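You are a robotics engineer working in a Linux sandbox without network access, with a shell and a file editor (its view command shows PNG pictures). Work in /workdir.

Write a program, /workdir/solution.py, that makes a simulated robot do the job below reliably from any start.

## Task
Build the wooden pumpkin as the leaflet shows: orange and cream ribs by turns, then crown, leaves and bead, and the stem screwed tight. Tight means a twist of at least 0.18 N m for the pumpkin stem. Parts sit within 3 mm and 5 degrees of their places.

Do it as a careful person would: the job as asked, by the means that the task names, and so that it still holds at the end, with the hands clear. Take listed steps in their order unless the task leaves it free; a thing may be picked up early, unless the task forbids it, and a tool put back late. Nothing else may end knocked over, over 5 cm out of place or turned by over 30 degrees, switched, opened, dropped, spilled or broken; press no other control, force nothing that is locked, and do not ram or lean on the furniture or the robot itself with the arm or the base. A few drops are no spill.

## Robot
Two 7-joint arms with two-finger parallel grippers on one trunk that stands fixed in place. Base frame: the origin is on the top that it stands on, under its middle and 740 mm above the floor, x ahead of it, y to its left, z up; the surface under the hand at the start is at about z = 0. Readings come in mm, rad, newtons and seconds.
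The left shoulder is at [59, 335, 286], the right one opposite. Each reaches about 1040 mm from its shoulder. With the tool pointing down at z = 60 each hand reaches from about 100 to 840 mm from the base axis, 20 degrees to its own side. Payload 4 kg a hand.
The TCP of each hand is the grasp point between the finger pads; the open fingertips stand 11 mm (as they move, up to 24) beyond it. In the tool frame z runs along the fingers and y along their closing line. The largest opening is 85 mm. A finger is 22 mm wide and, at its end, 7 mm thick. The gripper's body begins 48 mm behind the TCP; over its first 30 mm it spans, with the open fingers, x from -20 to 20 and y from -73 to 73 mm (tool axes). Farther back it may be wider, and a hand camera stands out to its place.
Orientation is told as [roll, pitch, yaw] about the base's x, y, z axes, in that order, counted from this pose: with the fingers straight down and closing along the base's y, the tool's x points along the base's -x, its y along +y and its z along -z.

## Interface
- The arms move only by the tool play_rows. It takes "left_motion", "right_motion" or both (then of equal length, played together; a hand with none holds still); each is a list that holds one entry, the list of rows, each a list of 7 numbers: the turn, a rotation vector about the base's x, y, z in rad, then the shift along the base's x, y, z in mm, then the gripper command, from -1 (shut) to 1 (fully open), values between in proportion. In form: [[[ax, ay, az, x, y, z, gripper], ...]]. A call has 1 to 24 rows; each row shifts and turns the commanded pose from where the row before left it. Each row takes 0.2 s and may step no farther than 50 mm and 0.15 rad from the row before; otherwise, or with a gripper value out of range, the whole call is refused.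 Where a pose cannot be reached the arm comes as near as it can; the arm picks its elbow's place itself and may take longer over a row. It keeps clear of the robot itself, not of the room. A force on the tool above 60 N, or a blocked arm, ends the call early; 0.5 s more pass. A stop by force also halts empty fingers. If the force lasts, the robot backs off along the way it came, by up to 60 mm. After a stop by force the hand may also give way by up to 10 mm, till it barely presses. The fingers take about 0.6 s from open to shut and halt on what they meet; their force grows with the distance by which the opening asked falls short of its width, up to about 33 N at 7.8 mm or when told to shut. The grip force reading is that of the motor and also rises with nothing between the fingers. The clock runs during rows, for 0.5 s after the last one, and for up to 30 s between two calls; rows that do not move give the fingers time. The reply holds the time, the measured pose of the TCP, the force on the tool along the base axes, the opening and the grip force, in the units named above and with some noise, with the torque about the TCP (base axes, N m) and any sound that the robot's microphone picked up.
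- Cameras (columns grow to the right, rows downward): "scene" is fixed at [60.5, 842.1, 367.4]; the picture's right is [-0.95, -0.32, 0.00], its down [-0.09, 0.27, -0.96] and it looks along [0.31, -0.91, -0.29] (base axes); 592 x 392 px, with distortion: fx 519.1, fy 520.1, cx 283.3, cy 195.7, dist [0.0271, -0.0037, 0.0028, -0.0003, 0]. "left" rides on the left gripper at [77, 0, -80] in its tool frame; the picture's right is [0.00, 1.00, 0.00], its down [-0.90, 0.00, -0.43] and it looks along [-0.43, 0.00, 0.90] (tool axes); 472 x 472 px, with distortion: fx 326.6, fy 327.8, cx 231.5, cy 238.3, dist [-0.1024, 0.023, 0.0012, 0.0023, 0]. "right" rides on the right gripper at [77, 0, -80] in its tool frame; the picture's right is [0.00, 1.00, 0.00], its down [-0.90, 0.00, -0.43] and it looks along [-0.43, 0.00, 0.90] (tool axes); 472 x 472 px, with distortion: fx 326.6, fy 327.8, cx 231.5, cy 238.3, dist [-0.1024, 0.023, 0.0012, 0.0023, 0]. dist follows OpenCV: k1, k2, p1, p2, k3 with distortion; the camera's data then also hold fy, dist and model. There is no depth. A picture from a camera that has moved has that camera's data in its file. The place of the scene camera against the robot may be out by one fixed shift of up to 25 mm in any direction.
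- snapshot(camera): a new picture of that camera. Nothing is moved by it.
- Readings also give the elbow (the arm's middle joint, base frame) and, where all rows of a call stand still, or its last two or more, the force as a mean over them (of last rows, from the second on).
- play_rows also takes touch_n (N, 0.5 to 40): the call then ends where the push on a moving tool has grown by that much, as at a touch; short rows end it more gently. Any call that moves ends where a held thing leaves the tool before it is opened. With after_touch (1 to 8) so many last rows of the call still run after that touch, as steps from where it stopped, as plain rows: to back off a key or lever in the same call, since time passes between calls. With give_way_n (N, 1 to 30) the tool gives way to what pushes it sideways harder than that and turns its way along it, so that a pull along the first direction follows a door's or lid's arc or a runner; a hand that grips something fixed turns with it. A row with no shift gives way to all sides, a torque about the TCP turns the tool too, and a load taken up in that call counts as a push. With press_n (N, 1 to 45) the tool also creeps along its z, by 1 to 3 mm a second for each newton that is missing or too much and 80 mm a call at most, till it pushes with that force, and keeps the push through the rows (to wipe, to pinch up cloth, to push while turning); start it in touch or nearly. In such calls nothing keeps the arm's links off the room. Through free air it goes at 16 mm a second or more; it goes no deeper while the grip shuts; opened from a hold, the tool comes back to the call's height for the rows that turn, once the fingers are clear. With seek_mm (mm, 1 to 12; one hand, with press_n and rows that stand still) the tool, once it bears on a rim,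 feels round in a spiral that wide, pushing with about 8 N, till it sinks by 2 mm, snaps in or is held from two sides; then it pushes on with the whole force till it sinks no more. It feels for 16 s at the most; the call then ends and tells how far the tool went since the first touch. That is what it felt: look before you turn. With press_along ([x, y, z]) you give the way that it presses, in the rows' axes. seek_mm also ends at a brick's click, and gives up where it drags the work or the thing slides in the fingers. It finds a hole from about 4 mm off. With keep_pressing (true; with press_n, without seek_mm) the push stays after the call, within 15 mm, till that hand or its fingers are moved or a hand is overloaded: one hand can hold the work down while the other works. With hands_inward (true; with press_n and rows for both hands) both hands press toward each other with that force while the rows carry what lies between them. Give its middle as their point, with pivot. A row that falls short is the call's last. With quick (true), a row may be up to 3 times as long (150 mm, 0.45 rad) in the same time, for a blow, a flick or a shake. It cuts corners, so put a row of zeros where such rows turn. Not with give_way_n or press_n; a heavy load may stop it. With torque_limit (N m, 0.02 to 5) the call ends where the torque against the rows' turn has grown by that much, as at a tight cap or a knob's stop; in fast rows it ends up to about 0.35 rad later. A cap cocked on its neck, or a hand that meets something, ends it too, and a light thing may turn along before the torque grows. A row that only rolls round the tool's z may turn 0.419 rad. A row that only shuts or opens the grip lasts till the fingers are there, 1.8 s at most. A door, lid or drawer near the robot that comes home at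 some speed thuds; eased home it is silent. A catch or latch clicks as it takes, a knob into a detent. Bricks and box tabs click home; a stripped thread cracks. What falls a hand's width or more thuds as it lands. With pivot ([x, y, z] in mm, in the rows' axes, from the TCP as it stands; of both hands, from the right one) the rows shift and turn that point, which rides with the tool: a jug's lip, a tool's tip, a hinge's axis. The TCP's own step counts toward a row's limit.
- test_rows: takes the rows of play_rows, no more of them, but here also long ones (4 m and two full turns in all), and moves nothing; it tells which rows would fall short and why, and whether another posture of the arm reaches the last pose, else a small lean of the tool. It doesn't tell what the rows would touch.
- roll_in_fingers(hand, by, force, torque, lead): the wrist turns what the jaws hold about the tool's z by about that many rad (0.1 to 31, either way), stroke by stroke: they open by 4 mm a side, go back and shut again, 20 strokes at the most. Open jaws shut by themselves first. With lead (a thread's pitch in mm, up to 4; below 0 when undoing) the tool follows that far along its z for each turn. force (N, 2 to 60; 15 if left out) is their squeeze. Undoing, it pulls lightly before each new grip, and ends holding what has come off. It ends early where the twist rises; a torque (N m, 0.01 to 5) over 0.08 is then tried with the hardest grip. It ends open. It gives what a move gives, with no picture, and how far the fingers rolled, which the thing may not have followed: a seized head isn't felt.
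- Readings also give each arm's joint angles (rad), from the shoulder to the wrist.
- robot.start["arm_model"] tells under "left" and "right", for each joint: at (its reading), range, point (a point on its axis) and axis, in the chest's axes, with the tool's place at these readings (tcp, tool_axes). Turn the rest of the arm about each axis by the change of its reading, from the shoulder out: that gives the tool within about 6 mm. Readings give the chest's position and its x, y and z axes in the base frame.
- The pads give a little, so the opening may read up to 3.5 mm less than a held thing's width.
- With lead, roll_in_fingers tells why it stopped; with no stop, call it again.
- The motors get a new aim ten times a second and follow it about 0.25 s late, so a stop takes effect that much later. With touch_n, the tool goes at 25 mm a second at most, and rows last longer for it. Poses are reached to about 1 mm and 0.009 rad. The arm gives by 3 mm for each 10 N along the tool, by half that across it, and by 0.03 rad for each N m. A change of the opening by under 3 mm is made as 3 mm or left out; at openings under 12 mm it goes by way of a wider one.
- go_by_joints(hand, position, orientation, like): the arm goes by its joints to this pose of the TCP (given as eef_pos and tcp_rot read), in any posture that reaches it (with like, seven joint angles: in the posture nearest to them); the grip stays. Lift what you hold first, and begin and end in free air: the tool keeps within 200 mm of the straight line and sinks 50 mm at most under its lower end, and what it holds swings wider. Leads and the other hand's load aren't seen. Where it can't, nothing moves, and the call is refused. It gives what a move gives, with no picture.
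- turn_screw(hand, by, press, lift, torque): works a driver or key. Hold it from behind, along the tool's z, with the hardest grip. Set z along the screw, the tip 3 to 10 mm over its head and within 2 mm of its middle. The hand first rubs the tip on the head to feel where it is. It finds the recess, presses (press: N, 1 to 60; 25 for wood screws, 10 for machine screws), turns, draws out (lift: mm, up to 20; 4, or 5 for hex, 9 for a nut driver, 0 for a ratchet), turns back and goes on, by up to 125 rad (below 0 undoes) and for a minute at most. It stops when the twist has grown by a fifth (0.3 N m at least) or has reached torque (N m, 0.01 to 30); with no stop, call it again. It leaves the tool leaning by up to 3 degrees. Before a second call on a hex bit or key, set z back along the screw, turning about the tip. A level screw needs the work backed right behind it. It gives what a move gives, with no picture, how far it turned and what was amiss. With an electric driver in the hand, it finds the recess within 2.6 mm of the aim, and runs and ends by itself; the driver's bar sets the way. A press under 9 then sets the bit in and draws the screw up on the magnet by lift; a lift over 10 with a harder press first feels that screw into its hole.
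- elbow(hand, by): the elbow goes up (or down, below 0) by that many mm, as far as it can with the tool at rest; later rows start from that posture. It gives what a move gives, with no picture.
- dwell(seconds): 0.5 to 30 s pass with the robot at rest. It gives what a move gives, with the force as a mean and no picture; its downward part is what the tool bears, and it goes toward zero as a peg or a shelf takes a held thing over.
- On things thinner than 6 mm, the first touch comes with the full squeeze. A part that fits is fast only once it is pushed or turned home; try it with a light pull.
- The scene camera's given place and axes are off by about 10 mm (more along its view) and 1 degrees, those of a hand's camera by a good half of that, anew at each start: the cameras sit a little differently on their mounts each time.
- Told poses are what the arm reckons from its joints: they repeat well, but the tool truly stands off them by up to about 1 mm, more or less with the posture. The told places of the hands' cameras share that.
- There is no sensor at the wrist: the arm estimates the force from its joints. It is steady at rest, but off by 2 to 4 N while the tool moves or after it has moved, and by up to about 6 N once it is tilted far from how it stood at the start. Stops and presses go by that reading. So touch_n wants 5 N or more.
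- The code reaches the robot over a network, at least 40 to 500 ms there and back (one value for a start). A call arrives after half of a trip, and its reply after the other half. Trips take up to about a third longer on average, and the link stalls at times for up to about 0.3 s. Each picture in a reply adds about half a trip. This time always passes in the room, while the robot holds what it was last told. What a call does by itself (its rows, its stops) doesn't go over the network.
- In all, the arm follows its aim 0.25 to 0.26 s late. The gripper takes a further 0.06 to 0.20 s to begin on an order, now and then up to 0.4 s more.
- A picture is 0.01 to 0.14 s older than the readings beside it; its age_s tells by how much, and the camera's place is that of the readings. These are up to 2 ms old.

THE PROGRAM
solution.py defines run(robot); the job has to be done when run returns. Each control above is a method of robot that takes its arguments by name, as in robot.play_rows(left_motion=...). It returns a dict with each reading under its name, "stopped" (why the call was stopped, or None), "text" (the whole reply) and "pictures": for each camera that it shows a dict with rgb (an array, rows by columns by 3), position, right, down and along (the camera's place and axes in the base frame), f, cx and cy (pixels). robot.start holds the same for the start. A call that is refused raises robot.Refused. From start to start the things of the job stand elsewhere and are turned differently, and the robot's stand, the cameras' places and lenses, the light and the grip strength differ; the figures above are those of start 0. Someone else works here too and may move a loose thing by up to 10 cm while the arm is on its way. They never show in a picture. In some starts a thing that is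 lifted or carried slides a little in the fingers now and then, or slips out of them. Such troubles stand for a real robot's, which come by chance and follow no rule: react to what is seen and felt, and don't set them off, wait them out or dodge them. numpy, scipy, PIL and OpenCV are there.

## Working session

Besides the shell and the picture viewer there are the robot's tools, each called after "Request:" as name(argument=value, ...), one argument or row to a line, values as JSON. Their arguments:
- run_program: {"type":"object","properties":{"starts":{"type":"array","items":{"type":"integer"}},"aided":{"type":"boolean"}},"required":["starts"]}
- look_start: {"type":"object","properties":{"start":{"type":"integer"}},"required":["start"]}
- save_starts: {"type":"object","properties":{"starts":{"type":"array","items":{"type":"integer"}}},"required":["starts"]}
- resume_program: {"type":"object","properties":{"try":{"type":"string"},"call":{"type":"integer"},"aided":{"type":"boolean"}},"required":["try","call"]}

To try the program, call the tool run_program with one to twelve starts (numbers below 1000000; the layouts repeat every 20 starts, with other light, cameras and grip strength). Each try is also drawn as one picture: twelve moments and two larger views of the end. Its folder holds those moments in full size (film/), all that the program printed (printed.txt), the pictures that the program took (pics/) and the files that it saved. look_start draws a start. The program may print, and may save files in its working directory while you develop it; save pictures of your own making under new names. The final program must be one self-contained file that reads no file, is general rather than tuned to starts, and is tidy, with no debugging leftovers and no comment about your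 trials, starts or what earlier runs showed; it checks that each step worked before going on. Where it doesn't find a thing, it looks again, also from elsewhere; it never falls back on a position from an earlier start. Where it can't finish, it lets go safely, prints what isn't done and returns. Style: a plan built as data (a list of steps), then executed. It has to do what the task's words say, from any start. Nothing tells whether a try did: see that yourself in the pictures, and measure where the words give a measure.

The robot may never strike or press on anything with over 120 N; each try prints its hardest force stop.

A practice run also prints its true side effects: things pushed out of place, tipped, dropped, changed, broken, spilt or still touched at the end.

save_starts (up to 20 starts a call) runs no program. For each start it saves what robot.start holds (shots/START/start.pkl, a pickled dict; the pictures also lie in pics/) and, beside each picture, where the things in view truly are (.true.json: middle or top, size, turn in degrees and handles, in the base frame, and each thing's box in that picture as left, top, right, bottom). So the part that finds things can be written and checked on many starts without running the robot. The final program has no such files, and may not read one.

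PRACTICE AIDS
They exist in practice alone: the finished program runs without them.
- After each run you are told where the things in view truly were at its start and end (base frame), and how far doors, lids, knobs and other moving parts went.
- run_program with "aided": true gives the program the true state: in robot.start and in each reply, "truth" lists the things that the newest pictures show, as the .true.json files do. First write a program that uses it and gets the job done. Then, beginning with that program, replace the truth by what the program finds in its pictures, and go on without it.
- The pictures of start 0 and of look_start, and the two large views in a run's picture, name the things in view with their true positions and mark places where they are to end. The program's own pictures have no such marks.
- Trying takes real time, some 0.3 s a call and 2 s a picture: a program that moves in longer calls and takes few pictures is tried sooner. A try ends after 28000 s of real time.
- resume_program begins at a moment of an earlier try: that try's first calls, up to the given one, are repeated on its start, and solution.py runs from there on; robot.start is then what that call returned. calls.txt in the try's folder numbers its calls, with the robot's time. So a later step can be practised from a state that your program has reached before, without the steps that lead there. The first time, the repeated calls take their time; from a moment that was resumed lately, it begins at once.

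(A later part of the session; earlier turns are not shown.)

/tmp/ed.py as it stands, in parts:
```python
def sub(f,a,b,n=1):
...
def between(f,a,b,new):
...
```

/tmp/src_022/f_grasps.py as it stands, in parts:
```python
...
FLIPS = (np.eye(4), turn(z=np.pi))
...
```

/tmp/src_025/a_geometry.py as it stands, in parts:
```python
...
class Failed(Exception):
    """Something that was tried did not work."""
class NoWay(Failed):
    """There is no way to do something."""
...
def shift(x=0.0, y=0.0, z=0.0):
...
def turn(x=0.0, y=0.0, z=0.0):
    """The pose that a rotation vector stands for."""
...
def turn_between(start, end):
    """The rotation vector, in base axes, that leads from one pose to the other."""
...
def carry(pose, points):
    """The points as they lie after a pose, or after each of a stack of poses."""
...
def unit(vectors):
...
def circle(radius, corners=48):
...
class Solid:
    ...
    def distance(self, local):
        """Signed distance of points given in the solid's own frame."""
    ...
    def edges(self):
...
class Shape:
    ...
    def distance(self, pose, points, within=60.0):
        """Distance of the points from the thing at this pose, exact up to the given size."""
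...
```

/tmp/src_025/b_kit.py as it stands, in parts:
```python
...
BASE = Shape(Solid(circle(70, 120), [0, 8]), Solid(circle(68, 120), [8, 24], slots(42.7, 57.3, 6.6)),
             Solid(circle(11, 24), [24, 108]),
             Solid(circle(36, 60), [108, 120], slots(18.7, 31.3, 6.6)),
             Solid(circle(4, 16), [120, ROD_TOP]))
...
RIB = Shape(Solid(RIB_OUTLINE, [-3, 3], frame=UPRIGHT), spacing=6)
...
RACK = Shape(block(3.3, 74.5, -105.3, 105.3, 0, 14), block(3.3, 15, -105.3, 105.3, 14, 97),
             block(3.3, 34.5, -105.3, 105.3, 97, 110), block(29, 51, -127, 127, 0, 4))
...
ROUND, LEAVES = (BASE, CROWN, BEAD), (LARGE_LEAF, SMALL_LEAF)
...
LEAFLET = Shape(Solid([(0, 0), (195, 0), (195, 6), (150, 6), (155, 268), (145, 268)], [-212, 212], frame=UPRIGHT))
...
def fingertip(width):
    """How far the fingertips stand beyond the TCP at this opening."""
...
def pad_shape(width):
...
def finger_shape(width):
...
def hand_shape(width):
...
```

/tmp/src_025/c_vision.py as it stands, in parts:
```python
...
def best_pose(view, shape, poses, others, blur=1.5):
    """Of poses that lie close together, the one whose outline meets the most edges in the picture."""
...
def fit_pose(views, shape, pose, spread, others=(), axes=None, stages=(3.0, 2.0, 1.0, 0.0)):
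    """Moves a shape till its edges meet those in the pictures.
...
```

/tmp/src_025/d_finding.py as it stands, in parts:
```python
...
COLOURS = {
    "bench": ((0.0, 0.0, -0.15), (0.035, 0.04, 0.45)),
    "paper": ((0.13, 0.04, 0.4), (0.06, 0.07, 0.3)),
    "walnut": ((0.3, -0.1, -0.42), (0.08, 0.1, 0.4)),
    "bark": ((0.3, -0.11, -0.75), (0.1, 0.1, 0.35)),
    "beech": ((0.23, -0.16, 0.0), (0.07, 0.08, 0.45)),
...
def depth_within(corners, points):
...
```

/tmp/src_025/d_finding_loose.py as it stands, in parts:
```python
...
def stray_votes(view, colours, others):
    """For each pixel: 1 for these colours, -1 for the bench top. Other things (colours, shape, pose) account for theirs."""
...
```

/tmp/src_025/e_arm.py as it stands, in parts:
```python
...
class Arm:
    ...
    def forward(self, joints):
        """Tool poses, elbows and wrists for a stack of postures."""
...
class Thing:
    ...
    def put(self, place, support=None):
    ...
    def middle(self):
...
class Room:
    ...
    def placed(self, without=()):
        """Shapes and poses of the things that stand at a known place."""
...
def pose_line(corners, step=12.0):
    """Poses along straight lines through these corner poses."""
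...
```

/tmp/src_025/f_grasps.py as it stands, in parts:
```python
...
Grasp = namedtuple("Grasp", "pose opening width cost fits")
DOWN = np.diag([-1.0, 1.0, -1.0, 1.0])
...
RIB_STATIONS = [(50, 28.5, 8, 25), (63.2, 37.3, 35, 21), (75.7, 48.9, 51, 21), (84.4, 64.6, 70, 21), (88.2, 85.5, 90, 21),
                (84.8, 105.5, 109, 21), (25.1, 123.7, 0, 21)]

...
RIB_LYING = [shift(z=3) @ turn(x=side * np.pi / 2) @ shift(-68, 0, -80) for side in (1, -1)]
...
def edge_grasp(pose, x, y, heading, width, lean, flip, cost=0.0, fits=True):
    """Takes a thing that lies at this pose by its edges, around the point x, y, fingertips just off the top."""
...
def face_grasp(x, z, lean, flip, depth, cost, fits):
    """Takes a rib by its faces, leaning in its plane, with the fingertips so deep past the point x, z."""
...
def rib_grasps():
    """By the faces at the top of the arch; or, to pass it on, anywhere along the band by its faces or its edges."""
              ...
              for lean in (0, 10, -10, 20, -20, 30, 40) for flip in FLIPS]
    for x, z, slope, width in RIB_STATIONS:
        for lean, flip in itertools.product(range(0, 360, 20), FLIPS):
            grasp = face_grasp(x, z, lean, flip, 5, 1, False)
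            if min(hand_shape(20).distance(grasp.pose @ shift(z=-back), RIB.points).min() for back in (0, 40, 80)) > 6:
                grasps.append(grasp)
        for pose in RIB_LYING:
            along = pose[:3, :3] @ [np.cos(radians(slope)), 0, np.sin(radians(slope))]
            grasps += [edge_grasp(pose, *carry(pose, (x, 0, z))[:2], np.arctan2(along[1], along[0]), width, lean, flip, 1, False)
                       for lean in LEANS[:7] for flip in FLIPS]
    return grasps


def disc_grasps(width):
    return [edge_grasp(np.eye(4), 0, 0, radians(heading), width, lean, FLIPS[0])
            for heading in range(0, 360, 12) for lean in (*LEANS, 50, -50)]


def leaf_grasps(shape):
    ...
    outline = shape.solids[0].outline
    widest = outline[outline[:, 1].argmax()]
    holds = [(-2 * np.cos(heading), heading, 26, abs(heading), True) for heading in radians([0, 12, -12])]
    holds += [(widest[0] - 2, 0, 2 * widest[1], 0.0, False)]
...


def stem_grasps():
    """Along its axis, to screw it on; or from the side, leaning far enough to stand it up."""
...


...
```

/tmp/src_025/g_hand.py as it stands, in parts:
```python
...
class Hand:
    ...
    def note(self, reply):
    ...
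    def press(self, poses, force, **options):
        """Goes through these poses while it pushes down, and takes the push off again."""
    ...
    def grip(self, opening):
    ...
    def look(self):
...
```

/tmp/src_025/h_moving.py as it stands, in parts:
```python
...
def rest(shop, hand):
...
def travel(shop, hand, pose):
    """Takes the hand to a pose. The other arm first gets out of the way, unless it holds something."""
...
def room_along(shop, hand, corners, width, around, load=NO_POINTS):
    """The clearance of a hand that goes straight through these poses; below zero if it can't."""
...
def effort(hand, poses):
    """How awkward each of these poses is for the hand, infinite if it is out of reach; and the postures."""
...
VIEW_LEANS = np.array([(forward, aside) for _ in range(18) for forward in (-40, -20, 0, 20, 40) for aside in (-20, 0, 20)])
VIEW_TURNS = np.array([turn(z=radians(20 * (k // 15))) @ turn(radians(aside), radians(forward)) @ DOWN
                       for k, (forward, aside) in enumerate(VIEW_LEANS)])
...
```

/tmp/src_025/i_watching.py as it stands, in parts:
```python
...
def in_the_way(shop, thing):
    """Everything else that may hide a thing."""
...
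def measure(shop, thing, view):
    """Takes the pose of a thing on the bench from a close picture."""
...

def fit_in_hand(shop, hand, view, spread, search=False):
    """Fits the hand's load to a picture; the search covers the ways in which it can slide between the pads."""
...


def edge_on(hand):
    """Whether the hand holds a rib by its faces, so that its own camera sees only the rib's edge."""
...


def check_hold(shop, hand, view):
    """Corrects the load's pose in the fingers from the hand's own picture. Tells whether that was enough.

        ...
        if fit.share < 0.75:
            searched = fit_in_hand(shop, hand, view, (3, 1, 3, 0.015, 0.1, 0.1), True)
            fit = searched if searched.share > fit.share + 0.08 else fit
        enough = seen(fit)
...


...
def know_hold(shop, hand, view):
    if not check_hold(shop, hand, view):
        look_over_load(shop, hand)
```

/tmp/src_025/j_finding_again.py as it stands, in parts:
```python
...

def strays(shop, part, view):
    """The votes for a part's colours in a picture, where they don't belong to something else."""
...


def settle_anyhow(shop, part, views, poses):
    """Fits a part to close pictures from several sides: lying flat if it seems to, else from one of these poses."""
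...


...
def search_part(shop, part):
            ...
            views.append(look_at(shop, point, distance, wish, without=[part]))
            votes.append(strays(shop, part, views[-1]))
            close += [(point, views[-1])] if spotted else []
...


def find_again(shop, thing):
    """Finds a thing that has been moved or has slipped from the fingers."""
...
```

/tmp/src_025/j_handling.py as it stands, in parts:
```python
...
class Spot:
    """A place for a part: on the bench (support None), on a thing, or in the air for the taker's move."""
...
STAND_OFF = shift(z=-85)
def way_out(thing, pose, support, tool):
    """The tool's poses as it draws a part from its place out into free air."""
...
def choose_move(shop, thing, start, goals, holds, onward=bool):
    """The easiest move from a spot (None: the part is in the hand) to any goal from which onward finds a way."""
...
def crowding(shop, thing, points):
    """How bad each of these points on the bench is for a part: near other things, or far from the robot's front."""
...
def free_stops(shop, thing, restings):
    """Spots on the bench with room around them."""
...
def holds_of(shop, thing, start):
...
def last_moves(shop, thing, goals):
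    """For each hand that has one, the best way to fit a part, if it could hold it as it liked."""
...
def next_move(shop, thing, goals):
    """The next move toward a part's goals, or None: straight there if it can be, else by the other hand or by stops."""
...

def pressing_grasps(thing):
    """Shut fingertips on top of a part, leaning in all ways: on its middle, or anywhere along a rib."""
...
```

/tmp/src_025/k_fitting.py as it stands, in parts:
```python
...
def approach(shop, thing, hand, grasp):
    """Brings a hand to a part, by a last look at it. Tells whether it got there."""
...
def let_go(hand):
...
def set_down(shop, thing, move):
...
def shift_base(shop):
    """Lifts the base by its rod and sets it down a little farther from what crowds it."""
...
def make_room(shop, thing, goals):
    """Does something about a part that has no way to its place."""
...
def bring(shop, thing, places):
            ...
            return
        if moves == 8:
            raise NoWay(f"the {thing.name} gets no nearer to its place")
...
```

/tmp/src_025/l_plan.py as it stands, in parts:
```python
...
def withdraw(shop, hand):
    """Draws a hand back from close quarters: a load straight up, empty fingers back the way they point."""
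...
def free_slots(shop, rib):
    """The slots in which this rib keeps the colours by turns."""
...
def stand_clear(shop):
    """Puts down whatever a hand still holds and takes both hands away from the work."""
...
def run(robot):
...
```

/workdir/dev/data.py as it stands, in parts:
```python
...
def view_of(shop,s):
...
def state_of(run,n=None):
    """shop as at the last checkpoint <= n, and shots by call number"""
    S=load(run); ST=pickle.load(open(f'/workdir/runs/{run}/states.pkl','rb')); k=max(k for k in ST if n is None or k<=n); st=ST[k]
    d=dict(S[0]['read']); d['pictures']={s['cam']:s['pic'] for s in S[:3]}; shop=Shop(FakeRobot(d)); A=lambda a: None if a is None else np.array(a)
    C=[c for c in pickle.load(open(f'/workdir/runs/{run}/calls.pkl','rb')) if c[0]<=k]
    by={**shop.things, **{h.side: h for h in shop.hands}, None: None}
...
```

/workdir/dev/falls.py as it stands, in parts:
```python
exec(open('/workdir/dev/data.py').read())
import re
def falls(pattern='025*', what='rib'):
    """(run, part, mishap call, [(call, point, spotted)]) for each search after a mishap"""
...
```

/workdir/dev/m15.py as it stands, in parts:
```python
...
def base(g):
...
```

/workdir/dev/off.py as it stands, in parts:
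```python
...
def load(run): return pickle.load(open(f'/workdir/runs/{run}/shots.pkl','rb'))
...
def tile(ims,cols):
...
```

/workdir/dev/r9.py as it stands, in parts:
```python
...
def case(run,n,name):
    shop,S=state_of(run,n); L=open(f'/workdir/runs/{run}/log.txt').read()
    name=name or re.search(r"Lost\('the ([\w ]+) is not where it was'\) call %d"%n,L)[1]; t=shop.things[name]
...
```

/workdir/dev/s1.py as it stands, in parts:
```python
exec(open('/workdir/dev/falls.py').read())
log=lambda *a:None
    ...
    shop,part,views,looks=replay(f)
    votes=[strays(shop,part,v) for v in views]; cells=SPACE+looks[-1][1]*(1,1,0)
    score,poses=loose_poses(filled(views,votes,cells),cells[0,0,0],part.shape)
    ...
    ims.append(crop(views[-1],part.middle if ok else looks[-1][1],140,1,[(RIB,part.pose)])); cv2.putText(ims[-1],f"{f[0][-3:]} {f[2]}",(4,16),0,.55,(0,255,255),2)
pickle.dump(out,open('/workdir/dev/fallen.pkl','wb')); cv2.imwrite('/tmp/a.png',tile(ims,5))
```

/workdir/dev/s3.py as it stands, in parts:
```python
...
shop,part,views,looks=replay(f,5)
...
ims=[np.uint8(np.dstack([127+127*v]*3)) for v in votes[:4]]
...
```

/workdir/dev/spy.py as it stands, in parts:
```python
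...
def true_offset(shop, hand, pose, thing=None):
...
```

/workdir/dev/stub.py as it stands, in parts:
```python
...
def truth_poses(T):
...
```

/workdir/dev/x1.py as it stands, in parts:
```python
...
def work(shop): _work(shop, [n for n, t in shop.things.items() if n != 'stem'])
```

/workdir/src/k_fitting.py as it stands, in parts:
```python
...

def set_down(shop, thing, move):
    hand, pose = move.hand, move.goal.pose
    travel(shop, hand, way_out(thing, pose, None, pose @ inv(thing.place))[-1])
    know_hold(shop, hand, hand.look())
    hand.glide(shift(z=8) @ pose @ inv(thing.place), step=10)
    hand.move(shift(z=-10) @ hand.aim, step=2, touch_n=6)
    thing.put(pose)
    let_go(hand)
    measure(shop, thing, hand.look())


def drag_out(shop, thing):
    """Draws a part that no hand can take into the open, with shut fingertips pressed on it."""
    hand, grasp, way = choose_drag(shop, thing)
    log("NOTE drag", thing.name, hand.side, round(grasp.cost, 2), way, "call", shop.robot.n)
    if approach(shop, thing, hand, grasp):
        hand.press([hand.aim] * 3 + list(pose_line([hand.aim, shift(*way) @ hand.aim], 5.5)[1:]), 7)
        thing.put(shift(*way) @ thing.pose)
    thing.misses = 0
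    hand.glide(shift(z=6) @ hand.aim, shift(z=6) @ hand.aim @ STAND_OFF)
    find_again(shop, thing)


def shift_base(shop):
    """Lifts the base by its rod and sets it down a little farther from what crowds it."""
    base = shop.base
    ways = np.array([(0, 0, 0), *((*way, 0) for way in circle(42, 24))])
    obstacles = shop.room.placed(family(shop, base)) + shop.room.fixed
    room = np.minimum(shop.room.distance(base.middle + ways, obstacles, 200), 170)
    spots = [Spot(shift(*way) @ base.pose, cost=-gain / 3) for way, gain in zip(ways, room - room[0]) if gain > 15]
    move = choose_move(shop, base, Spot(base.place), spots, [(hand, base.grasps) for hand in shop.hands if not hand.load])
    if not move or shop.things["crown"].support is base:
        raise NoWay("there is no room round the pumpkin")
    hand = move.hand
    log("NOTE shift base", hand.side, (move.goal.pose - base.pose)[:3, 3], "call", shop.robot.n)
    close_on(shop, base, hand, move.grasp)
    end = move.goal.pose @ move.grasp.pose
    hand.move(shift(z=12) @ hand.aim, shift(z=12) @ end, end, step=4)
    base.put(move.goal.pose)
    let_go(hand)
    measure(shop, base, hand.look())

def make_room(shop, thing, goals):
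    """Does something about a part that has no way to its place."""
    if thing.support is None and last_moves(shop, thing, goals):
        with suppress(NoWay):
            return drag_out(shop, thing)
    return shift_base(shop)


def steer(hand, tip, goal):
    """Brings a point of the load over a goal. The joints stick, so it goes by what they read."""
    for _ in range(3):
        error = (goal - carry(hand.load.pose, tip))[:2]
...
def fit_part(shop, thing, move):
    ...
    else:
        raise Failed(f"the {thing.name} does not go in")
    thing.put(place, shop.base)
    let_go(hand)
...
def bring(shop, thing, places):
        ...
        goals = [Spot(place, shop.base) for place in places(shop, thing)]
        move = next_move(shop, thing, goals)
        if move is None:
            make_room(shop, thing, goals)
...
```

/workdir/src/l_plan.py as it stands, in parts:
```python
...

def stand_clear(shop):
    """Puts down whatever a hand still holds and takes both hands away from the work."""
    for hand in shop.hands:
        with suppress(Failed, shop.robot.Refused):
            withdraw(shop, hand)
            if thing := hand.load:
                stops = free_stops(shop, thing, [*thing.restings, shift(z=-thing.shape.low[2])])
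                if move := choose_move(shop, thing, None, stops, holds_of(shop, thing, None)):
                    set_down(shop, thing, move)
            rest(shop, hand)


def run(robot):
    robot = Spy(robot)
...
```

```bash
cd /workdir && export OMP_NUM_THREADS=1 && python - <<'EOF'
exec(open('/workdir/dev/ed.py').read())
# leaflet votes
between('j_finding_again.py','def strays(','def settle_anyhow','''def strays(shop, part, view, close):
    """The votes for a part's colours in a picture, where they don't belong to something else.

    From afar the drawings on the leaflet could pass for the part; from close by they can't.
    """
    own_colours = {RACK: ["beech"], LEAFLET: ["paper"] if close else COLOURS}
    others = [(own_colours.get(thing.shape, thing.colours), thing.shape, thing.pose)
              for thing in shop.room.things if thing is not part and thing.pose is not None]
    return stray_votes(view, part.colours, others + [(COLOURS, *fixed) for fixed in shop.room.fixed])


''')
sub('j_finding_again.py','strays(shop, part, views[-1]))','strays(shop, part, views[-1], spotted))')
# grasps
sub('f_grasps.py','''                (84.8, 105.5, 109, 21), (25.1, 123.7, 0, 21)]''','''                (84.8, 105.5, 109, 21), (76, 121.4, 129, 21.5), (53, 132, 180, 22), (25.1, 123.7, 0, 21)]''')
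between('f_grasps.py','    for x, z, slope, width in RIB_STATIONS:','def disc_grasps','''    for x, z, slope, width in RIB_STATIONS:
        on_arch = slope > 120
        for lean, flip in itertools.product(range(0, 360, 20), FLIPS):
            grasp = face_grasp(x, z, lean, flip, 5, 1 + 3 * on_arch, False)
            if min(hand_shape(20).distance(grasp.pose @ shift(z=-back), RIB.points).min() for back in (0, 40, 80)) > 6:
                grasps.append(grasp)
        for pose in RIB_LYING:
            along = pose[:3, :3] @ [np.cos(radians(slope)), 0, np.sin(radians(slope))]
            point, heading = carry(pose, (x, 0, z))[:2], np.arctan2(along[1], along[0])
            grasps += [edge_grasp(pose, *point, heading, width, lean, flip, 1 + 3 * on_arch, False)
                       for lean in LEANS for flip in FLIPS]
    return grasps


''')
between('f_grasps.py','    holds = [(-2 * np.cos(heading)','def stem_grasps','''    holds = [(-2, 0, 26, 0.0, True), (widest[0] - 2, 0, 2 * widest[1], 0.0, False)]
    holds += [(shape.middle[0], np.pi / 2, np.ptp(outline[:, 0]), 2.0, False)] * int(np.ptp(outline[:, 0]) < 70)
    return [edge_grasp(np.eye(4), x, 0, heading, width, lean, flip, cost + 1.5 * fits * (flip is FLIPS[0]), fits)
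            for x, heading, width, cost, fits in holds for lean in LEANS for flip in FLIPS]


''')
# in-hand
between('i_watching.py','def fit_in_hand','def edge_on','''def fit_in_hand(shop, hand, view, spread, search=False, swivel=0.0):
    """Fits the hand's load to a picture; the search covers the ways in which it can slide between the pads."""
    thing, pads = hand.load, hand.pose @ shift(z=fingertip(hand.width) - 8)
    pose, others = thing.pose @ turn(z=swivel), in_the_way(shop, thing)
    if search:
        for reach in (24, 5):
            parts = np.linspace(-reach, reach, 17)
            poses = np.array([shift(x, 0, z) @ turn(y=angle) for x, z, angle in itertools.product(parts, parts, parts / 65)])
            pose = best_pose(view, thing.shape, pads @ poses @ inv(pads) @ pose, others, 1 + reach / 12)
    fit = fit_pose([view], thing.shape, pose, spread, others, pads)
    change = inv(pads) @ fit.pose @ inv(thing.pose) @ pads
    log("   hold", thing.name, round(fit.share, 2), fit.count, change[:3, 3], 1000 * turn_between(np.eye(4), change), "width", hand.width, true_offset(shop, hand, fit.pose))
    return fit


''')
sub('i_watching.py','''            searched = fit_in_hand(shop, hand, view, (3, 1, 3, 0.015, 0.1, 0.1), True)
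''','''            swivels = (0, -0.09, 0.09, -0.18, 0.18) if thing.shape in LEAVES else (0,)
            searched = max((fit_in_hand(shop, hand, view, (3, 1, 3, 0.015, 0.1, 0.1), True, swivel) for swivel in swivels),
                           key=lambda fit: fit.share)
''')
sub('i_watching.py','''    if not check_hold(shop, hand, view):
        look_over_load''','''    if not check_hold(shop, hand, view) and hand.load.shape is RIB:
        look_over_load''')
# drags
between('j_handling.py','def pressing_grasps',None,'''# A way to get a part out of a corner. The kind is "grasp", "press" (shut fingertips on it) or "push" (behind it).
Drag = namedtuple("Drag", "kind grasp way cost")


def open_ways(shop, thing):
    """The straight ways along the bench on which a part meets nothing."""
    points, obstacles = carry(thing.pose, thing.shape.points), shop.room.placed([thing]) + shop.room.fixed
    ways = np.array([(*way, 0) for length in (35, 70, 105) for way in circle(length, 24)])
    swept = points + ways[:, None, None] * np.linspace(0.2, 1, 9)[:, None, None]
    room = shop.room.distance(swept, obstacles, 20).min((1, 2))
    needed = min(shop.room.distance(points, obstacles, 20).min() - 1, room.max() - 1, 3)
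    return ways[(room > needed) & (depth_within(shop.room.bench, swept).min((1, 2)) > 15)]


def some_drag(thing, way, cost, chance):
    """One of the holds, by chance, with which a part can be moved this way. Only what lies flat follows a press well."""
    kind, points = chance.choice(["grasp", "press", "push"]), carry(thing.pose, thing.shape.points)
    if kind == "grasp":
        grasp = thing.grasps[chance.integers(len(thing.grasps))]
        return Drag(kind, grasp, way, cost + 0.3 * grasp.cost)
    spots = [(x, 0, z) for x, z, *_ in RIB_STATIONS] if thing.shape is RIB else [thing.shape.middle]
    spot, k = carry(thing.pose, chance.choice(spots)), chance.integers(len(VIEW_TURNS))
    line = spot + np.outer(np.arange(0, 90, 0.5), (0, 0, 1) if kind == "press" else -unit(way))
    tip = line[np.argmax(thing.shape.distance(thing.pose, line) > (0 if kind == "press" else 15))]
    lever, fingers = (spot - points.mean(0))[:2], carry(VIEW_TURNS[k], pad_shape(0).edges.point)
    if kind == "press":
        cost += 0.5 + norm(lever) / 30 + 4 * (points[:, 2].max() > 16)
    else:
        cost += 1.5 + norm(tip - spot) / 30 + abs(lever @ unit(way)[1::-1] * [1, -1]).sum() * 0 
        tip[2] = max(tip[2] - chance.uniform(0, 8), 2.5)
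    tool = shift(*tip - fingers[fingers[:, 2] < fingers[:, 2].min() + 1].mean(0)) @ VIEW_TURNS[k]
    return Drag(kind, Grasp(inv(thing.pose) @ tool, 0, 0, 0, False), way, cost + norm(VIEW_LEANS[k]) / 25)


def choose_drag(shop, thing):
    """The hand and the drag by which a part is best brought into the open. No two calls choose quite alike."""
    ways, chance, options, found = open_ways(shop, thing), np.random.default_rng(), [], []
    if len(ways):
        costs = 1.5 * crowding(shop, thing, thing.middle + ways)[0] + chance.uniform(0, 1, len(ways))
        drags = [some_drag(thing, ways[k], costs[k], chance) for k in chance.integers(len(ways), size=6000)]
        tools = thing.pose @ np.array([drag.grasp.pose for drag in drags])
        options = [(drag.cost + cost, hand, drag, tool) for hand in shop.hands
                   for cost, drag, tool in zip(effort(hand, tools)[0], drags, tools) if np.isfinite(cost)]
    for cost, hand, drag, tool in sorted(options, key=lambda option: option[0]):
        end, around, room = shift(*drag.way) @ tool, shop.around(hand, [thing]), 12
        legs = [([tool], around), ([tool, tool @ STAND_OFF], shop.around(hand) if drag.kind == "push" else around),
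                ([tool, end, end @ STAND_OFF], around)]
        if all((room := min(room, room_along(shop, hand, leg, drag.grasp.opening, near))) > 1 for leg, near in legs):
            found.append((cost - room / 4, hand, drag))
        if len(found) == 12:
            break
    if not found:
        raise NoWay(f"no hand can get at the {thing.name}")
    return min(found, key=lambda option: option[0])[1:]
''')
sub('j_handling.py','''    lever, fingers = (spot - points.mean(0))[:2], carry(VIEW_TURNS[k], pad_shape(0).edges.point)''','''    lever, fingers = (spot - points.mean(0)) * (1, 1, 0), carry(VIEW_TURNS[k], finger_shape(0).edges.point)''')
sub('j_handling.py','''        cost += 1.5 + norm(tip - spot) / 30 + abs(lever @ unit(way)[1::-1] * [1, -1]).sum() * 0 
''','''        cost += 1 + norm(tip - spot) / 30 + norm(np.cross(lever, unit(way))) / (60 if lever @ way > 0 else 25)
''')
between('k_fitting.py','def set_down','def shift_base','''def set_down(shop, thing, move):
    hand, pose = move.hand, move.goal.pose
    travel(shop, hand, way_out(thing, pose, None, pose @ inv(thing.place))[-1])
    know_hold(shop, hand, hand.look())
    if not hand.move(shift(z=8) @ pose @ inv(thing.place), step=5, touch_n=12):
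        hand.move(shift(z=-14) @ hand.aim, step=2, touch_n=6)
    thing.put(pose)
    thing.misses = 0
    let_go(hand)
    measure(shop, thing, hand.look())


def put_aside(shop, thing):
    """Leaves a held part at a free spot on the bench: in a way in which it rests, else as it hangs in the fingers."""
    hanging = DOWN @ thing.place
    lowest = min(carry(hanging, thing.shape.points)[:, 2].min(), -fingertip(thing.support.width))
    log("NOTE put aside", thing.name, "call", shop.robot.n)
    for restings in (thing.restings, [shift(*-carry(hanging, thing.shape.middle)[:2], -lowest) @ hanging]):
        if move := choose_move(shop, thing, None, free_stops(shop, thing, restings), holds_of(shop, thing, None)):
            return set_down(shop, thing, move)
    raise NoWay(f"there is no room to put the {thing.name} down")


def drag_out(shop, thing):
    """Draws a part that can't be taken where it is along the bench into the open."""
    hand, drag = choose_drag(shop, thing)
    log("NOTE drag", thing.name, hand.side, drag.kind, round(drag.cost, 2), drag.way, "call", shop.robot.n)
    if approach(shop, thing, hand, drag.grasp):
        hand.grip(0)
        end = shift(*drag.way) @ hand.aim
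        if drag.kind == "press":
            hand.press([hand.aim] * 3 + list(pose_line([hand.aim, end], 5.5)[1:]), 7)
        else:
            hand.move(end, step=5, touch_n=11)
        hand.grip(drag.grasp.opening)
        thing.put(shift(*drag.way / 2) @ thing.pose)
    thing.misses = 0
    hand.move(shift(z=4) @ hand.aim, shift(z=4) @ hand.aim @ STAND_OFF, step=10)
    find_again(shop, thing)


''')
between('k_fitting.py','def make_room','def steer','''def make_room(shop, thing, goals):
    """Does something about a part that has no way to its place."""
    if thing.support in shop.hands:
        return put_aside(shop, thing)
    if thing.support is None and last_moves(shop, thing, goals):
        with suppress(NoWay):
            return drag_out(shop, thing)
    return shift_base(shop)


''')
sub('k_fitting.py','''    else:
        raise Failed(f"the {thing.name} does not go in")''','''    else:
        thing.misses += 2
        raise Failed(f"the {thing.name} does not go in")''')
sub('k_fitting.py','''        move = next_move(shop, thing, goals)
''','''        badly_held = thing.support in shop.hands and thing.misses > 1
        move = None if badly_held else next_move(shop, thing, goals)
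''')
between('l_plan.py','def stand_clear','def run(','''def stand_clear(shop):
    """Puts down whatever a hand still holds and takes both hands away from the work."""
    for hand in shop.hands:
        with suppress(Failed, shop.robot.Refused):
            withdraw(shop, hand)
            if hand.load:
                put_aside(shop, hand.load)
        with suppress(Failed, shop.robot.Refused):
            rest(shop, hand)


''')
EOF
sed -i 's/strays(shop,part,v) for v in views/strays(shop,part,v,k>0) for k,v in enumerate(views)/' dev/s1.py
cat > dev/s4.py <<'EOF'
exec(open('/workdir/dev/falls.py').read())
log=lambda *a:None
F=pickle.load(open('/workdir/dev/fallen.pkl','rb')); ims=[]
for key,pose in F.items():
    if str(key[2]) not in sys.argv[1:]: continue
    shop,S=state_of(key[0],key[2]); part=shop.things[key[1]]; part.put(pose); part.seat=None
    for h in shop.hands: h.width=85; h.pose=h.aim=h.arm.forward(h.rest[None])[0][0]
    t=time.time(); m=next_move(shop,part,[Spot(p,shop.base) for p in free_slots(shop,part)])
    print(key,m and (round(m.cost,1),m.grasp.width,bool(m.goal.taker)),round(time.time()-t,1))
    im=np.zeros((450,450,3),np.uint8); px=lambda p:np.int32((np.array(p)[...,:2]-part.middle[:2])*[1.1,-1.1]+225)
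    for s,p in shop.room.placed()+shop.room.fixed:
        for q in carry(p,s.edges.point):
            if q[2]<200: cv2.circle(im,tuple(px(q).tolist()),0,(0,140,255) if p is part.pose else (60+int(q[2]),)*3,-1)
    for rep in range(4):
        t=time.time()
        try: h,d=choose_drag(shop,part)
        except NoWay as e: print('  ',e); break
        T=pose@d.grasp.pose; tip=carry(T,(0,0,fingertip(d.grasp.width))); print('  ',h.side,d.kind,round(d.cost,1),d.way,tip,T[:3,2],round(time.time()-t,1),'s',flush=True)
        cv2.arrowedLine(im,tuple(px(tip).tolist()),tuple(px(tip+d.way).tolist()),{'push':(0,255,0),'press':(255,0,255),'grasp':(255,255,0)}[d.kind],1)
    ims.append(im)
cv2.imwrite('/tmp/a.png',tile(ims,3))
EOF
timeout 280 python dev/s1.py | cut -c1-150 > /tmp/s1.txt; grep -c True /tmp/s1.txt; grep 218 /tmp/s1.txt; timeout 280 python dev/s4.py 408 491 241 375 158 218
```

```text
14
('025_start192', 'orange rib 3', 218) 0.54 True [442.79 -29.51  61.63] TRUE [0.21 0.51 0.37] tilt 118 (mine 118.1) yaw -163.0 (mine -162.9)
('025_start184', 'cream rib 1', 408) None 7.2
   left press 14.7 [49.5 49.5  0. ] [308.59  80.8   22.07] [-0.49 -0.41 -0.77] 13.0 s
   left press 14.1 [60.62 35.    0.  ] [297.42  43.93  30.74] [-0.22 -0.26 -0.94] 12.1 s
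   right push 11.1 [60.62 35.    0.  ] [235.87 105.84  10.82] [-0.3  -0.17 -0.94] 13.3 s
   right push 11.9 [60.62 35.    0.  ] [253.37  88.86   6.88] [-0.12 -0.46 -0.88] 11.4 s
('025_start188', 'cream rib 5', 491) None 2.2
   right press 16.2 [ -27.18 -101.42    0.  ] [131.14 238.92  57.5 ] [-0.12  0.32 -0.94] 9.6 s
   left push 16.1 [ 0. 35.  0.] [132.2  213.24  50.65] [ 0.04  0.7  -0.71] 8.8 s
   right press 17.8 [  27.18 -101.42    0.  ] [140.9  238.37  59.7 ] [ 0.34  0.34 -0.88] 8.5 s
   left push 16.0 [ 18.12 -67.61   0.  ] [129.47 270.29  48.47] [ 0.2   0.67 -0.71] 9.0 s
('025_start189', 'orange rib 2', 158) (np.float64(15.1), 21, False) 2.6
   left push 14.4 [-60.62 -35.     0.  ] [181.35 464.75   9.79] [ 0.59 -0.39 -0.71] 5.4 s
   left push 14.4 [-60.62 -35.     0.  ] [180.24 462.83  11.66] [ 0.63 -0.31 -0.71] 5.7 s
   left push 14.2 [-60.62 -35.     0.  ] [180.24 462.83  11.6 ] [ 0.63 -0.31 -0.71] 5.6 s
   left push 14.1 [-67.61 -18.12   0.  ] [180.15 454.22  12.76] [ 0.48 -0.51 -0.71] 5.1 s
('025_start189', 'orange rib 3', 241) None 1.4
   left press 19.7 [-101.42  -27.18    0.  ] [242.69 448.97  15.05] [ 0.59 -0.39 -0.71] 7.7 s
   left press 20.3 [-105.    0.    0.] [227.85 445.88  12.62] [-0.39 -0.27 -0.88] 7.9 s
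   left press 21.2 [-35.   0.   0.] [227.85 445.88  12.62] [-0.39 -0.27 -0.88] 7.8 s
   left press 20.8 [-33.81  -9.06   0.  ] [227.85 445.88  12.62] [-0.39 -0.27 -0.88] 7.5 s
('025_start192', 'orange rib 3', 218) (np.float64(1.4), 6, True) 0.3
   left grasp 7.1 [-60.62 -35.     0.  ] [408.25 -40.37  68.62] [-0.03 -0.01 -1.  ] 1.1 s
   right grasp 7.2 [-49.5 -49.5   0. ] [408.25 -40.37  68.62] [-0.03 -0.01 -1.  ] 0.9 s
   right grasp 7.3 [-35.   0.   0.] [423.54 -35.5   81.03] [-0.03 -0.01 -1.  ] 0.9 s
   right grasp 7.1 [-67.61 -18.12   0.  ] [423.54 -35.5   81.03] [-0.03 -0.01 -1.  ] 0.9 s
('025_start199', 'cream rib 2', 375) None 4.7
   right press 12.4 [-24.75  24.75   0.  ] [612.31  92.4    6.38] [ 0. -0. -1.] 4.6 s
   right press 12.1 [-24.75  24.75   0.  ] [612.31  92.4    6.38] [ 0. -0. -1.] 4.2 s
   right press 11.8 [-24.75  24.75   0.  ] [612.31  92.4    6.38] [ 0. -0. -1.] 4.6 s
   right press 12.0 [-24.75  24.75   0.  ] [600.56  74.71   6.38] [ 0. -0. -1.] 4.6 s
```

View /tmp/a.png

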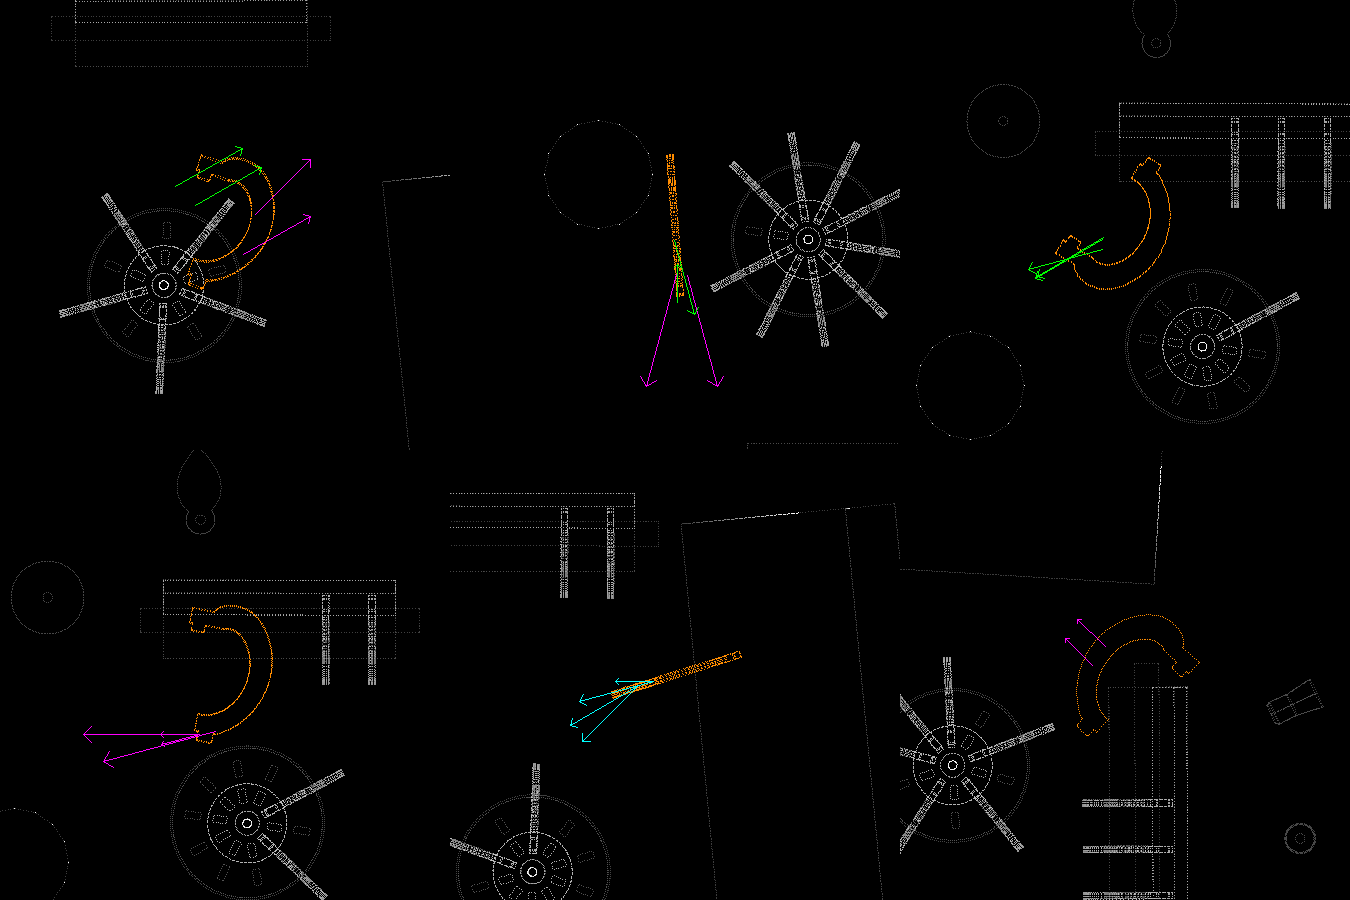

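```bash
cd /workdir && export OMP_NUM_THREADS=1 && cat > dev/s5.py <<'EOF'
exec(open('/workdir/dev/falls.py').read())
from collections import Counter
log=lambda *a:None
F=pickle.load(open('/workdir/dev/fallen.pkl','rb'))
for key,pose in F.items():
    if str(key[2]) not in sys.argv[1:]: continue
    shop,S=state_of(key[0],key[2]); part=shop.things[key[1]]; part.put(pose); part.seat=None
    for h in shop.hands: h.width=85; h.pose=h.aim=h.arm.forward(h.rest[None])[0][0]
    ways=open_ways(shop,part); print(ways[:,:2].round().tolist()); ch=np.random.default_rng(0); C=Counter()
    for k in range(24000):
        d=some_drag(part,ways[ch.integers(len(ways))],0,ch)
        if d.kind!='push': continue
        tool=pose@d.grasp.pose
        for hand in shop.hands:
            if not np.isfinite(effort(hand,tool[None])[0][0]): C[hand.side,'reach']+=1; continue
            around=shop.around(hand,[part]); end=shift(*d.way)@tool
            if room_along(shop,hand,[tool],0,around)<1:
                pts=carry(tool,hand_shape(0).points); dd=[(s.distance(p,pts).min(),k) for k,(s,p) in enumerate(around.shapes+shop.room.fixed)]; dm,k=min(dd); s,p=(around.shapes+shop.room.fixed)[k]
                z=hand_shape(0).points[s.distance(p,pts).argmin(),2]
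                C[hand.side,{RIB:'rib',BASE:'base',RACK:'rack',LEAFLET:'leaflet'}.get(s,'other') if dm<9 else 'arm', 'tip' if z>-10 else 'body']+=1
            elif room_along(shop,hand,[tool,tool@STAND_OFF],0,shop.around(hand))<1: C[hand.side,'approach']+=1
            elif room_along(shop,hand,[tool,end,end@STAND_OFF],0,around)<1: C[hand.side,'way']+=1
            else: C[hand.side,'ok']+=1; print(hand.side,d.way,carry(tool,(0,0,24)),tool[:3,2],round(d.cost,1))
    print(key,sorted(C.items()))
EOF
timeout 500 python dev/s5.py 241 | tail -30
```

```text
[[35.0, 0.0], [34.0, 9.0], [-34.0, 9.0], [-35.0, 0.0], [-34.0, -9.0], [-30.0, -17.0], [-25.0, -25.0], [70.0, 0.0], [-70.0, 0.0], [-68.0, -18.0], [-61.0, -35.0], [-49.0, -49.0], [-105.0, 0.0], [-101.0, -27.0], [-91.0, -52.0], [-74.0, -74.0]]
left [35.  0.  0.] [217.15 449.     9.36] [ 0.59 -0.39 -0.71] 5.8
('025_start189', 'orange rib 3', 241) [(('left', 'approach'), 52), (('left', 'base', 'body'), 266), (('left', 'base', 'tip'), 33), (('left', 'ok'), 1), (('left', 'other', 'body'), 2), (('left', 'rack', 'body'), 3324), (('left', 'rack', 'tip'), 366), (('left', 'reach'), 3195), (('left', 'rib', 'body'), 795), (('left', 'way'), 9), (('right', 'approach'), 2), (('right', 'arm', 'body'), 18), (('right', 'arm', 'tip'), 5), (('right', 'base', 'body'), 506), (('right', 'base', 'tip'), 5), (('right', 'other', 'body'), 45), (('right', 'rack', 'body'), 16), (('right', 'rack', 'tip'), 136), (('right', 'reach'), 7246), (('right', 'rib', 'body'), 64)]
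```

```bash
cd /workdir && export OMP_NUM_THREADS=1 && python - <<'EOF'
exec(open('/workdir/dev/ed.py').read())
between('j_handling.py','def some_drag','def choose_drag','''def some_drag(thing, way, cost, chance):
    """One of the holds, by chance, with which a part can be moved this way. Only what lies flat follows a press well."""
    kind, points = chance.choice(["grasp", "press", "push", "push"]), carry(thing.pose, thing.shape.points)
    if kind == "grasp":
        grasp = thing.grasps[chance.integers(len(thing.grasps))]
        return Drag(kind, grasp, way, cost + 0.3 * grasp.cost)
    spots = [(x, 0, z) for x, z, *_ in RIB_STATIONS] if thing.shape is RIB else [thing.shape.middle]
    spot, lean = carry(thing.pose, chance.choice(spots)), chance.normal(size=2) * (0.3, 0.45)
    line = spot + np.outer(np.arange(0, 90, 0.5), (0, 0, 1) if kind == "press" else -unit(way))
    tip = line[np.argmax(thing.shape.distance(thing.pose, line) > (0 if kind == "press" else chance.uniform(10, 18)))]
    lever = (spot - points.mean(0)) * (1, 1, 0)
    if kind == "press":
        cost += norm(lever) / 30 + norm(lean) + 5 * (points[:, 2].max() > 16)
    else:
        cost += 1 + norm(tip - spot) / 30 + norm(np.cross(lever, unit(way))) / (60 if lever @ way > 0 else 25)
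        tip[2] = max(tip[2] - chance.uniform(0, 8), 2.5)
    tool = turn(z=chance.uniform(0, 2 * np.pi)) @ turn(*lean) @ DOWN
    fingers = carry(tool, finger_shape(0).edges.point)
    tool[:3, 3] = tip - fingers[fingers[:, 2] < fingers[:, 2].min() + 1].mean(0)
    return Drag(kind, Grasp(inv(thing.pose) @ tool, 0, 0, 0, False), way, cost + 2 * norm(lean))


''')
sub('j_handling.py','size=6000','size=12000')
between('k_fitting.py','def make_room','def steer','''def make_room(shop, thing, goals, turn_of_base):
    """Does something about a part that has no way to its place: puts it down, drags it out or shifts the base."""
    if thing.support in shop.hands:
        return put_aside(shop, thing)
    remedies = [partial(drag_out, shop, thing), partial(shift_base, shop)]
    if thing.support or not last_moves(shop, thing, goals):
        remedies.pop(0)
    elif turn_of_base and norm(thing.middle - shop.base.middle) < 220:
        remedies.reverse()
    for remedy in remedies:
        with suppress(NoWay):
            return remedy()
    raise NoWay(f"no hand has a way to bring the {thing.name}")


''')
sub('k_fitting.py','make_room(shop, thing, goals)\n            continue','make_room(shop, thing, goals, moves % 3 == 2)\n            continue')
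sub('k_fitting.py','if moves == 8:','if moves == 9:')
EOF
(timeout 280 python dev/s4.py 408 491 241 375 > /tmp/s4.txt &)
cat > dev/s6.py <<'EOF'
exec(open('/workdir/dev/data.py').read())
import re
# leaf holds: rebuild the state at the first look after each take
for run in sys.argv[1:]:
    ST=pickle.load(open(f'runs/{run}/states.pkl','rb')); S=load(run); C=pickle.load(open(f'runs/{run}/calls.pkl','rb'))
    for l in open(f'runs/{run}/log.txt'):
        if m:=re.match(r'(\w+ leaf) (left|right) cost \S+ to base call (\d+)',l):
            name,side,n=m[1],m[2],int(m[3]); shop,_=state_of(run,n); t=shop.things[name]; h=shop.hands[side=='right']
            g=next((c for c in C if c[0]>n and 24<c[3][side+'_width']<27.5),None)
            if h.load or not g or g[0]>n+14: continue
            s0=[s for s in S if s['n']<g[0]][-1]; s=next(s for s in S if s['n']>g[0])
            if not 24<s['read'][side+'_width']<27.5: continue
            t.put(truth_poses(s0['truth'])[name]); h.note({**g[3]}); t.put(inv(h.pose)@t.pose,h); h.load=t; h.grasp=t.grasps[0]
            v=view_of(shop,s); out=[]; log=lambda *a:out.append(a); ok=check_hold(shop,h,v)
            print(run[-3:],name,ok,[o[2] for o in out],true_offset(shop,h,t.pose),flush=True)
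EOF
timeout 280 python dev/s6.py 025_start188 025_start184 022_start151 022_start160 023_start177 023_start170 023_start171; cat /tmp/s4.txt
```

```text
188 large leaf False [0.14, 0.4, 0.3, 0.39, 0.33, 0.21] TRUE [5.87 5.87 0.73] tilt 4 (mine 3.8) yaw 113.0 (mine 125.4)
184 large leaf True [0.23, 0.85, 0.3, 0.63, 0.3, 0.35] TRUE [ 0.18 -0.45  0.68] tilt 0 (mine 1.1) yaw 46.0 (mine 45.6)
184 small leaf True [0.98] TRUE [0.77 0.4  0.38] tilt 0 (mine 0.7) yaw 174.0 (mine 173.8)
151 large leaf True [0.41, 0.61, 0.65, 0.32, 0.93, 0.32] TRUE [ 0.27  0.   -0.25] tilt 1 (mine 2.9) yaw 14.0 (mine 14.0)
151 small leaf True [0.66, 0.55, 0.75, 0.52, 0.97, 0.61] TRUE [ 0.81 -0.12 -0.42] tilt 0 (mine 0.4) yaw 142.0 (mine 142.0)
160 large leaf True [0.26, 0.34, 0.31, 0.34, 0.38, 0.8] TRUE [-1.1  -0.11  2.5 ] tilt 1 (mine 0.7) yaw -173.0 (mine -173.2)
160 small leaf True [0.7, 0.69, 0.4, 0.69, 0.42, 0.44] TRUE [-0.77  1.12  1.05] tilt 0 (mine 1.9) yaw -50.0 (mine -51.1)
177 large leaf True [0.83] TRUE [ 0.07 -0.56  0.35] tilt 0 (mine 0.4) yaw -98.0 (mine -97.9)
177 small leaf True [0.49, 0.41, 0.55, 0.37, 0.67, 0.47] TRUE [-5.81  1.41 10.36] tilt 2 (mine 11.7) yaw 19.0 (mine 23.4)
170 large leaf True [0.91] TRUE [0.89 0.23 0.55] tilt 0 (mine 0.6) yaw -159.0 (mine -159.0)
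170 small leaf True [0.71, 0.7, 0.71, 0.77, 0.67, 0.82] TRUE [-6.99 -1.06  8.2 ] tilt 0 (mine 5.4) yaw -30.0 (mine -26.8)
171 large leaf True [0.85] TRUE [ 0.7   0.36 -0.1 ] tilt 0 (mine 1.0) yaw 87.0 (mine 87.5)
171 small leaf True [0.98] TRUE [ 1.13 -0.87 -0.28] tilt 1 (mine 0.3) yaw -147.0 (mine -146.9)
```

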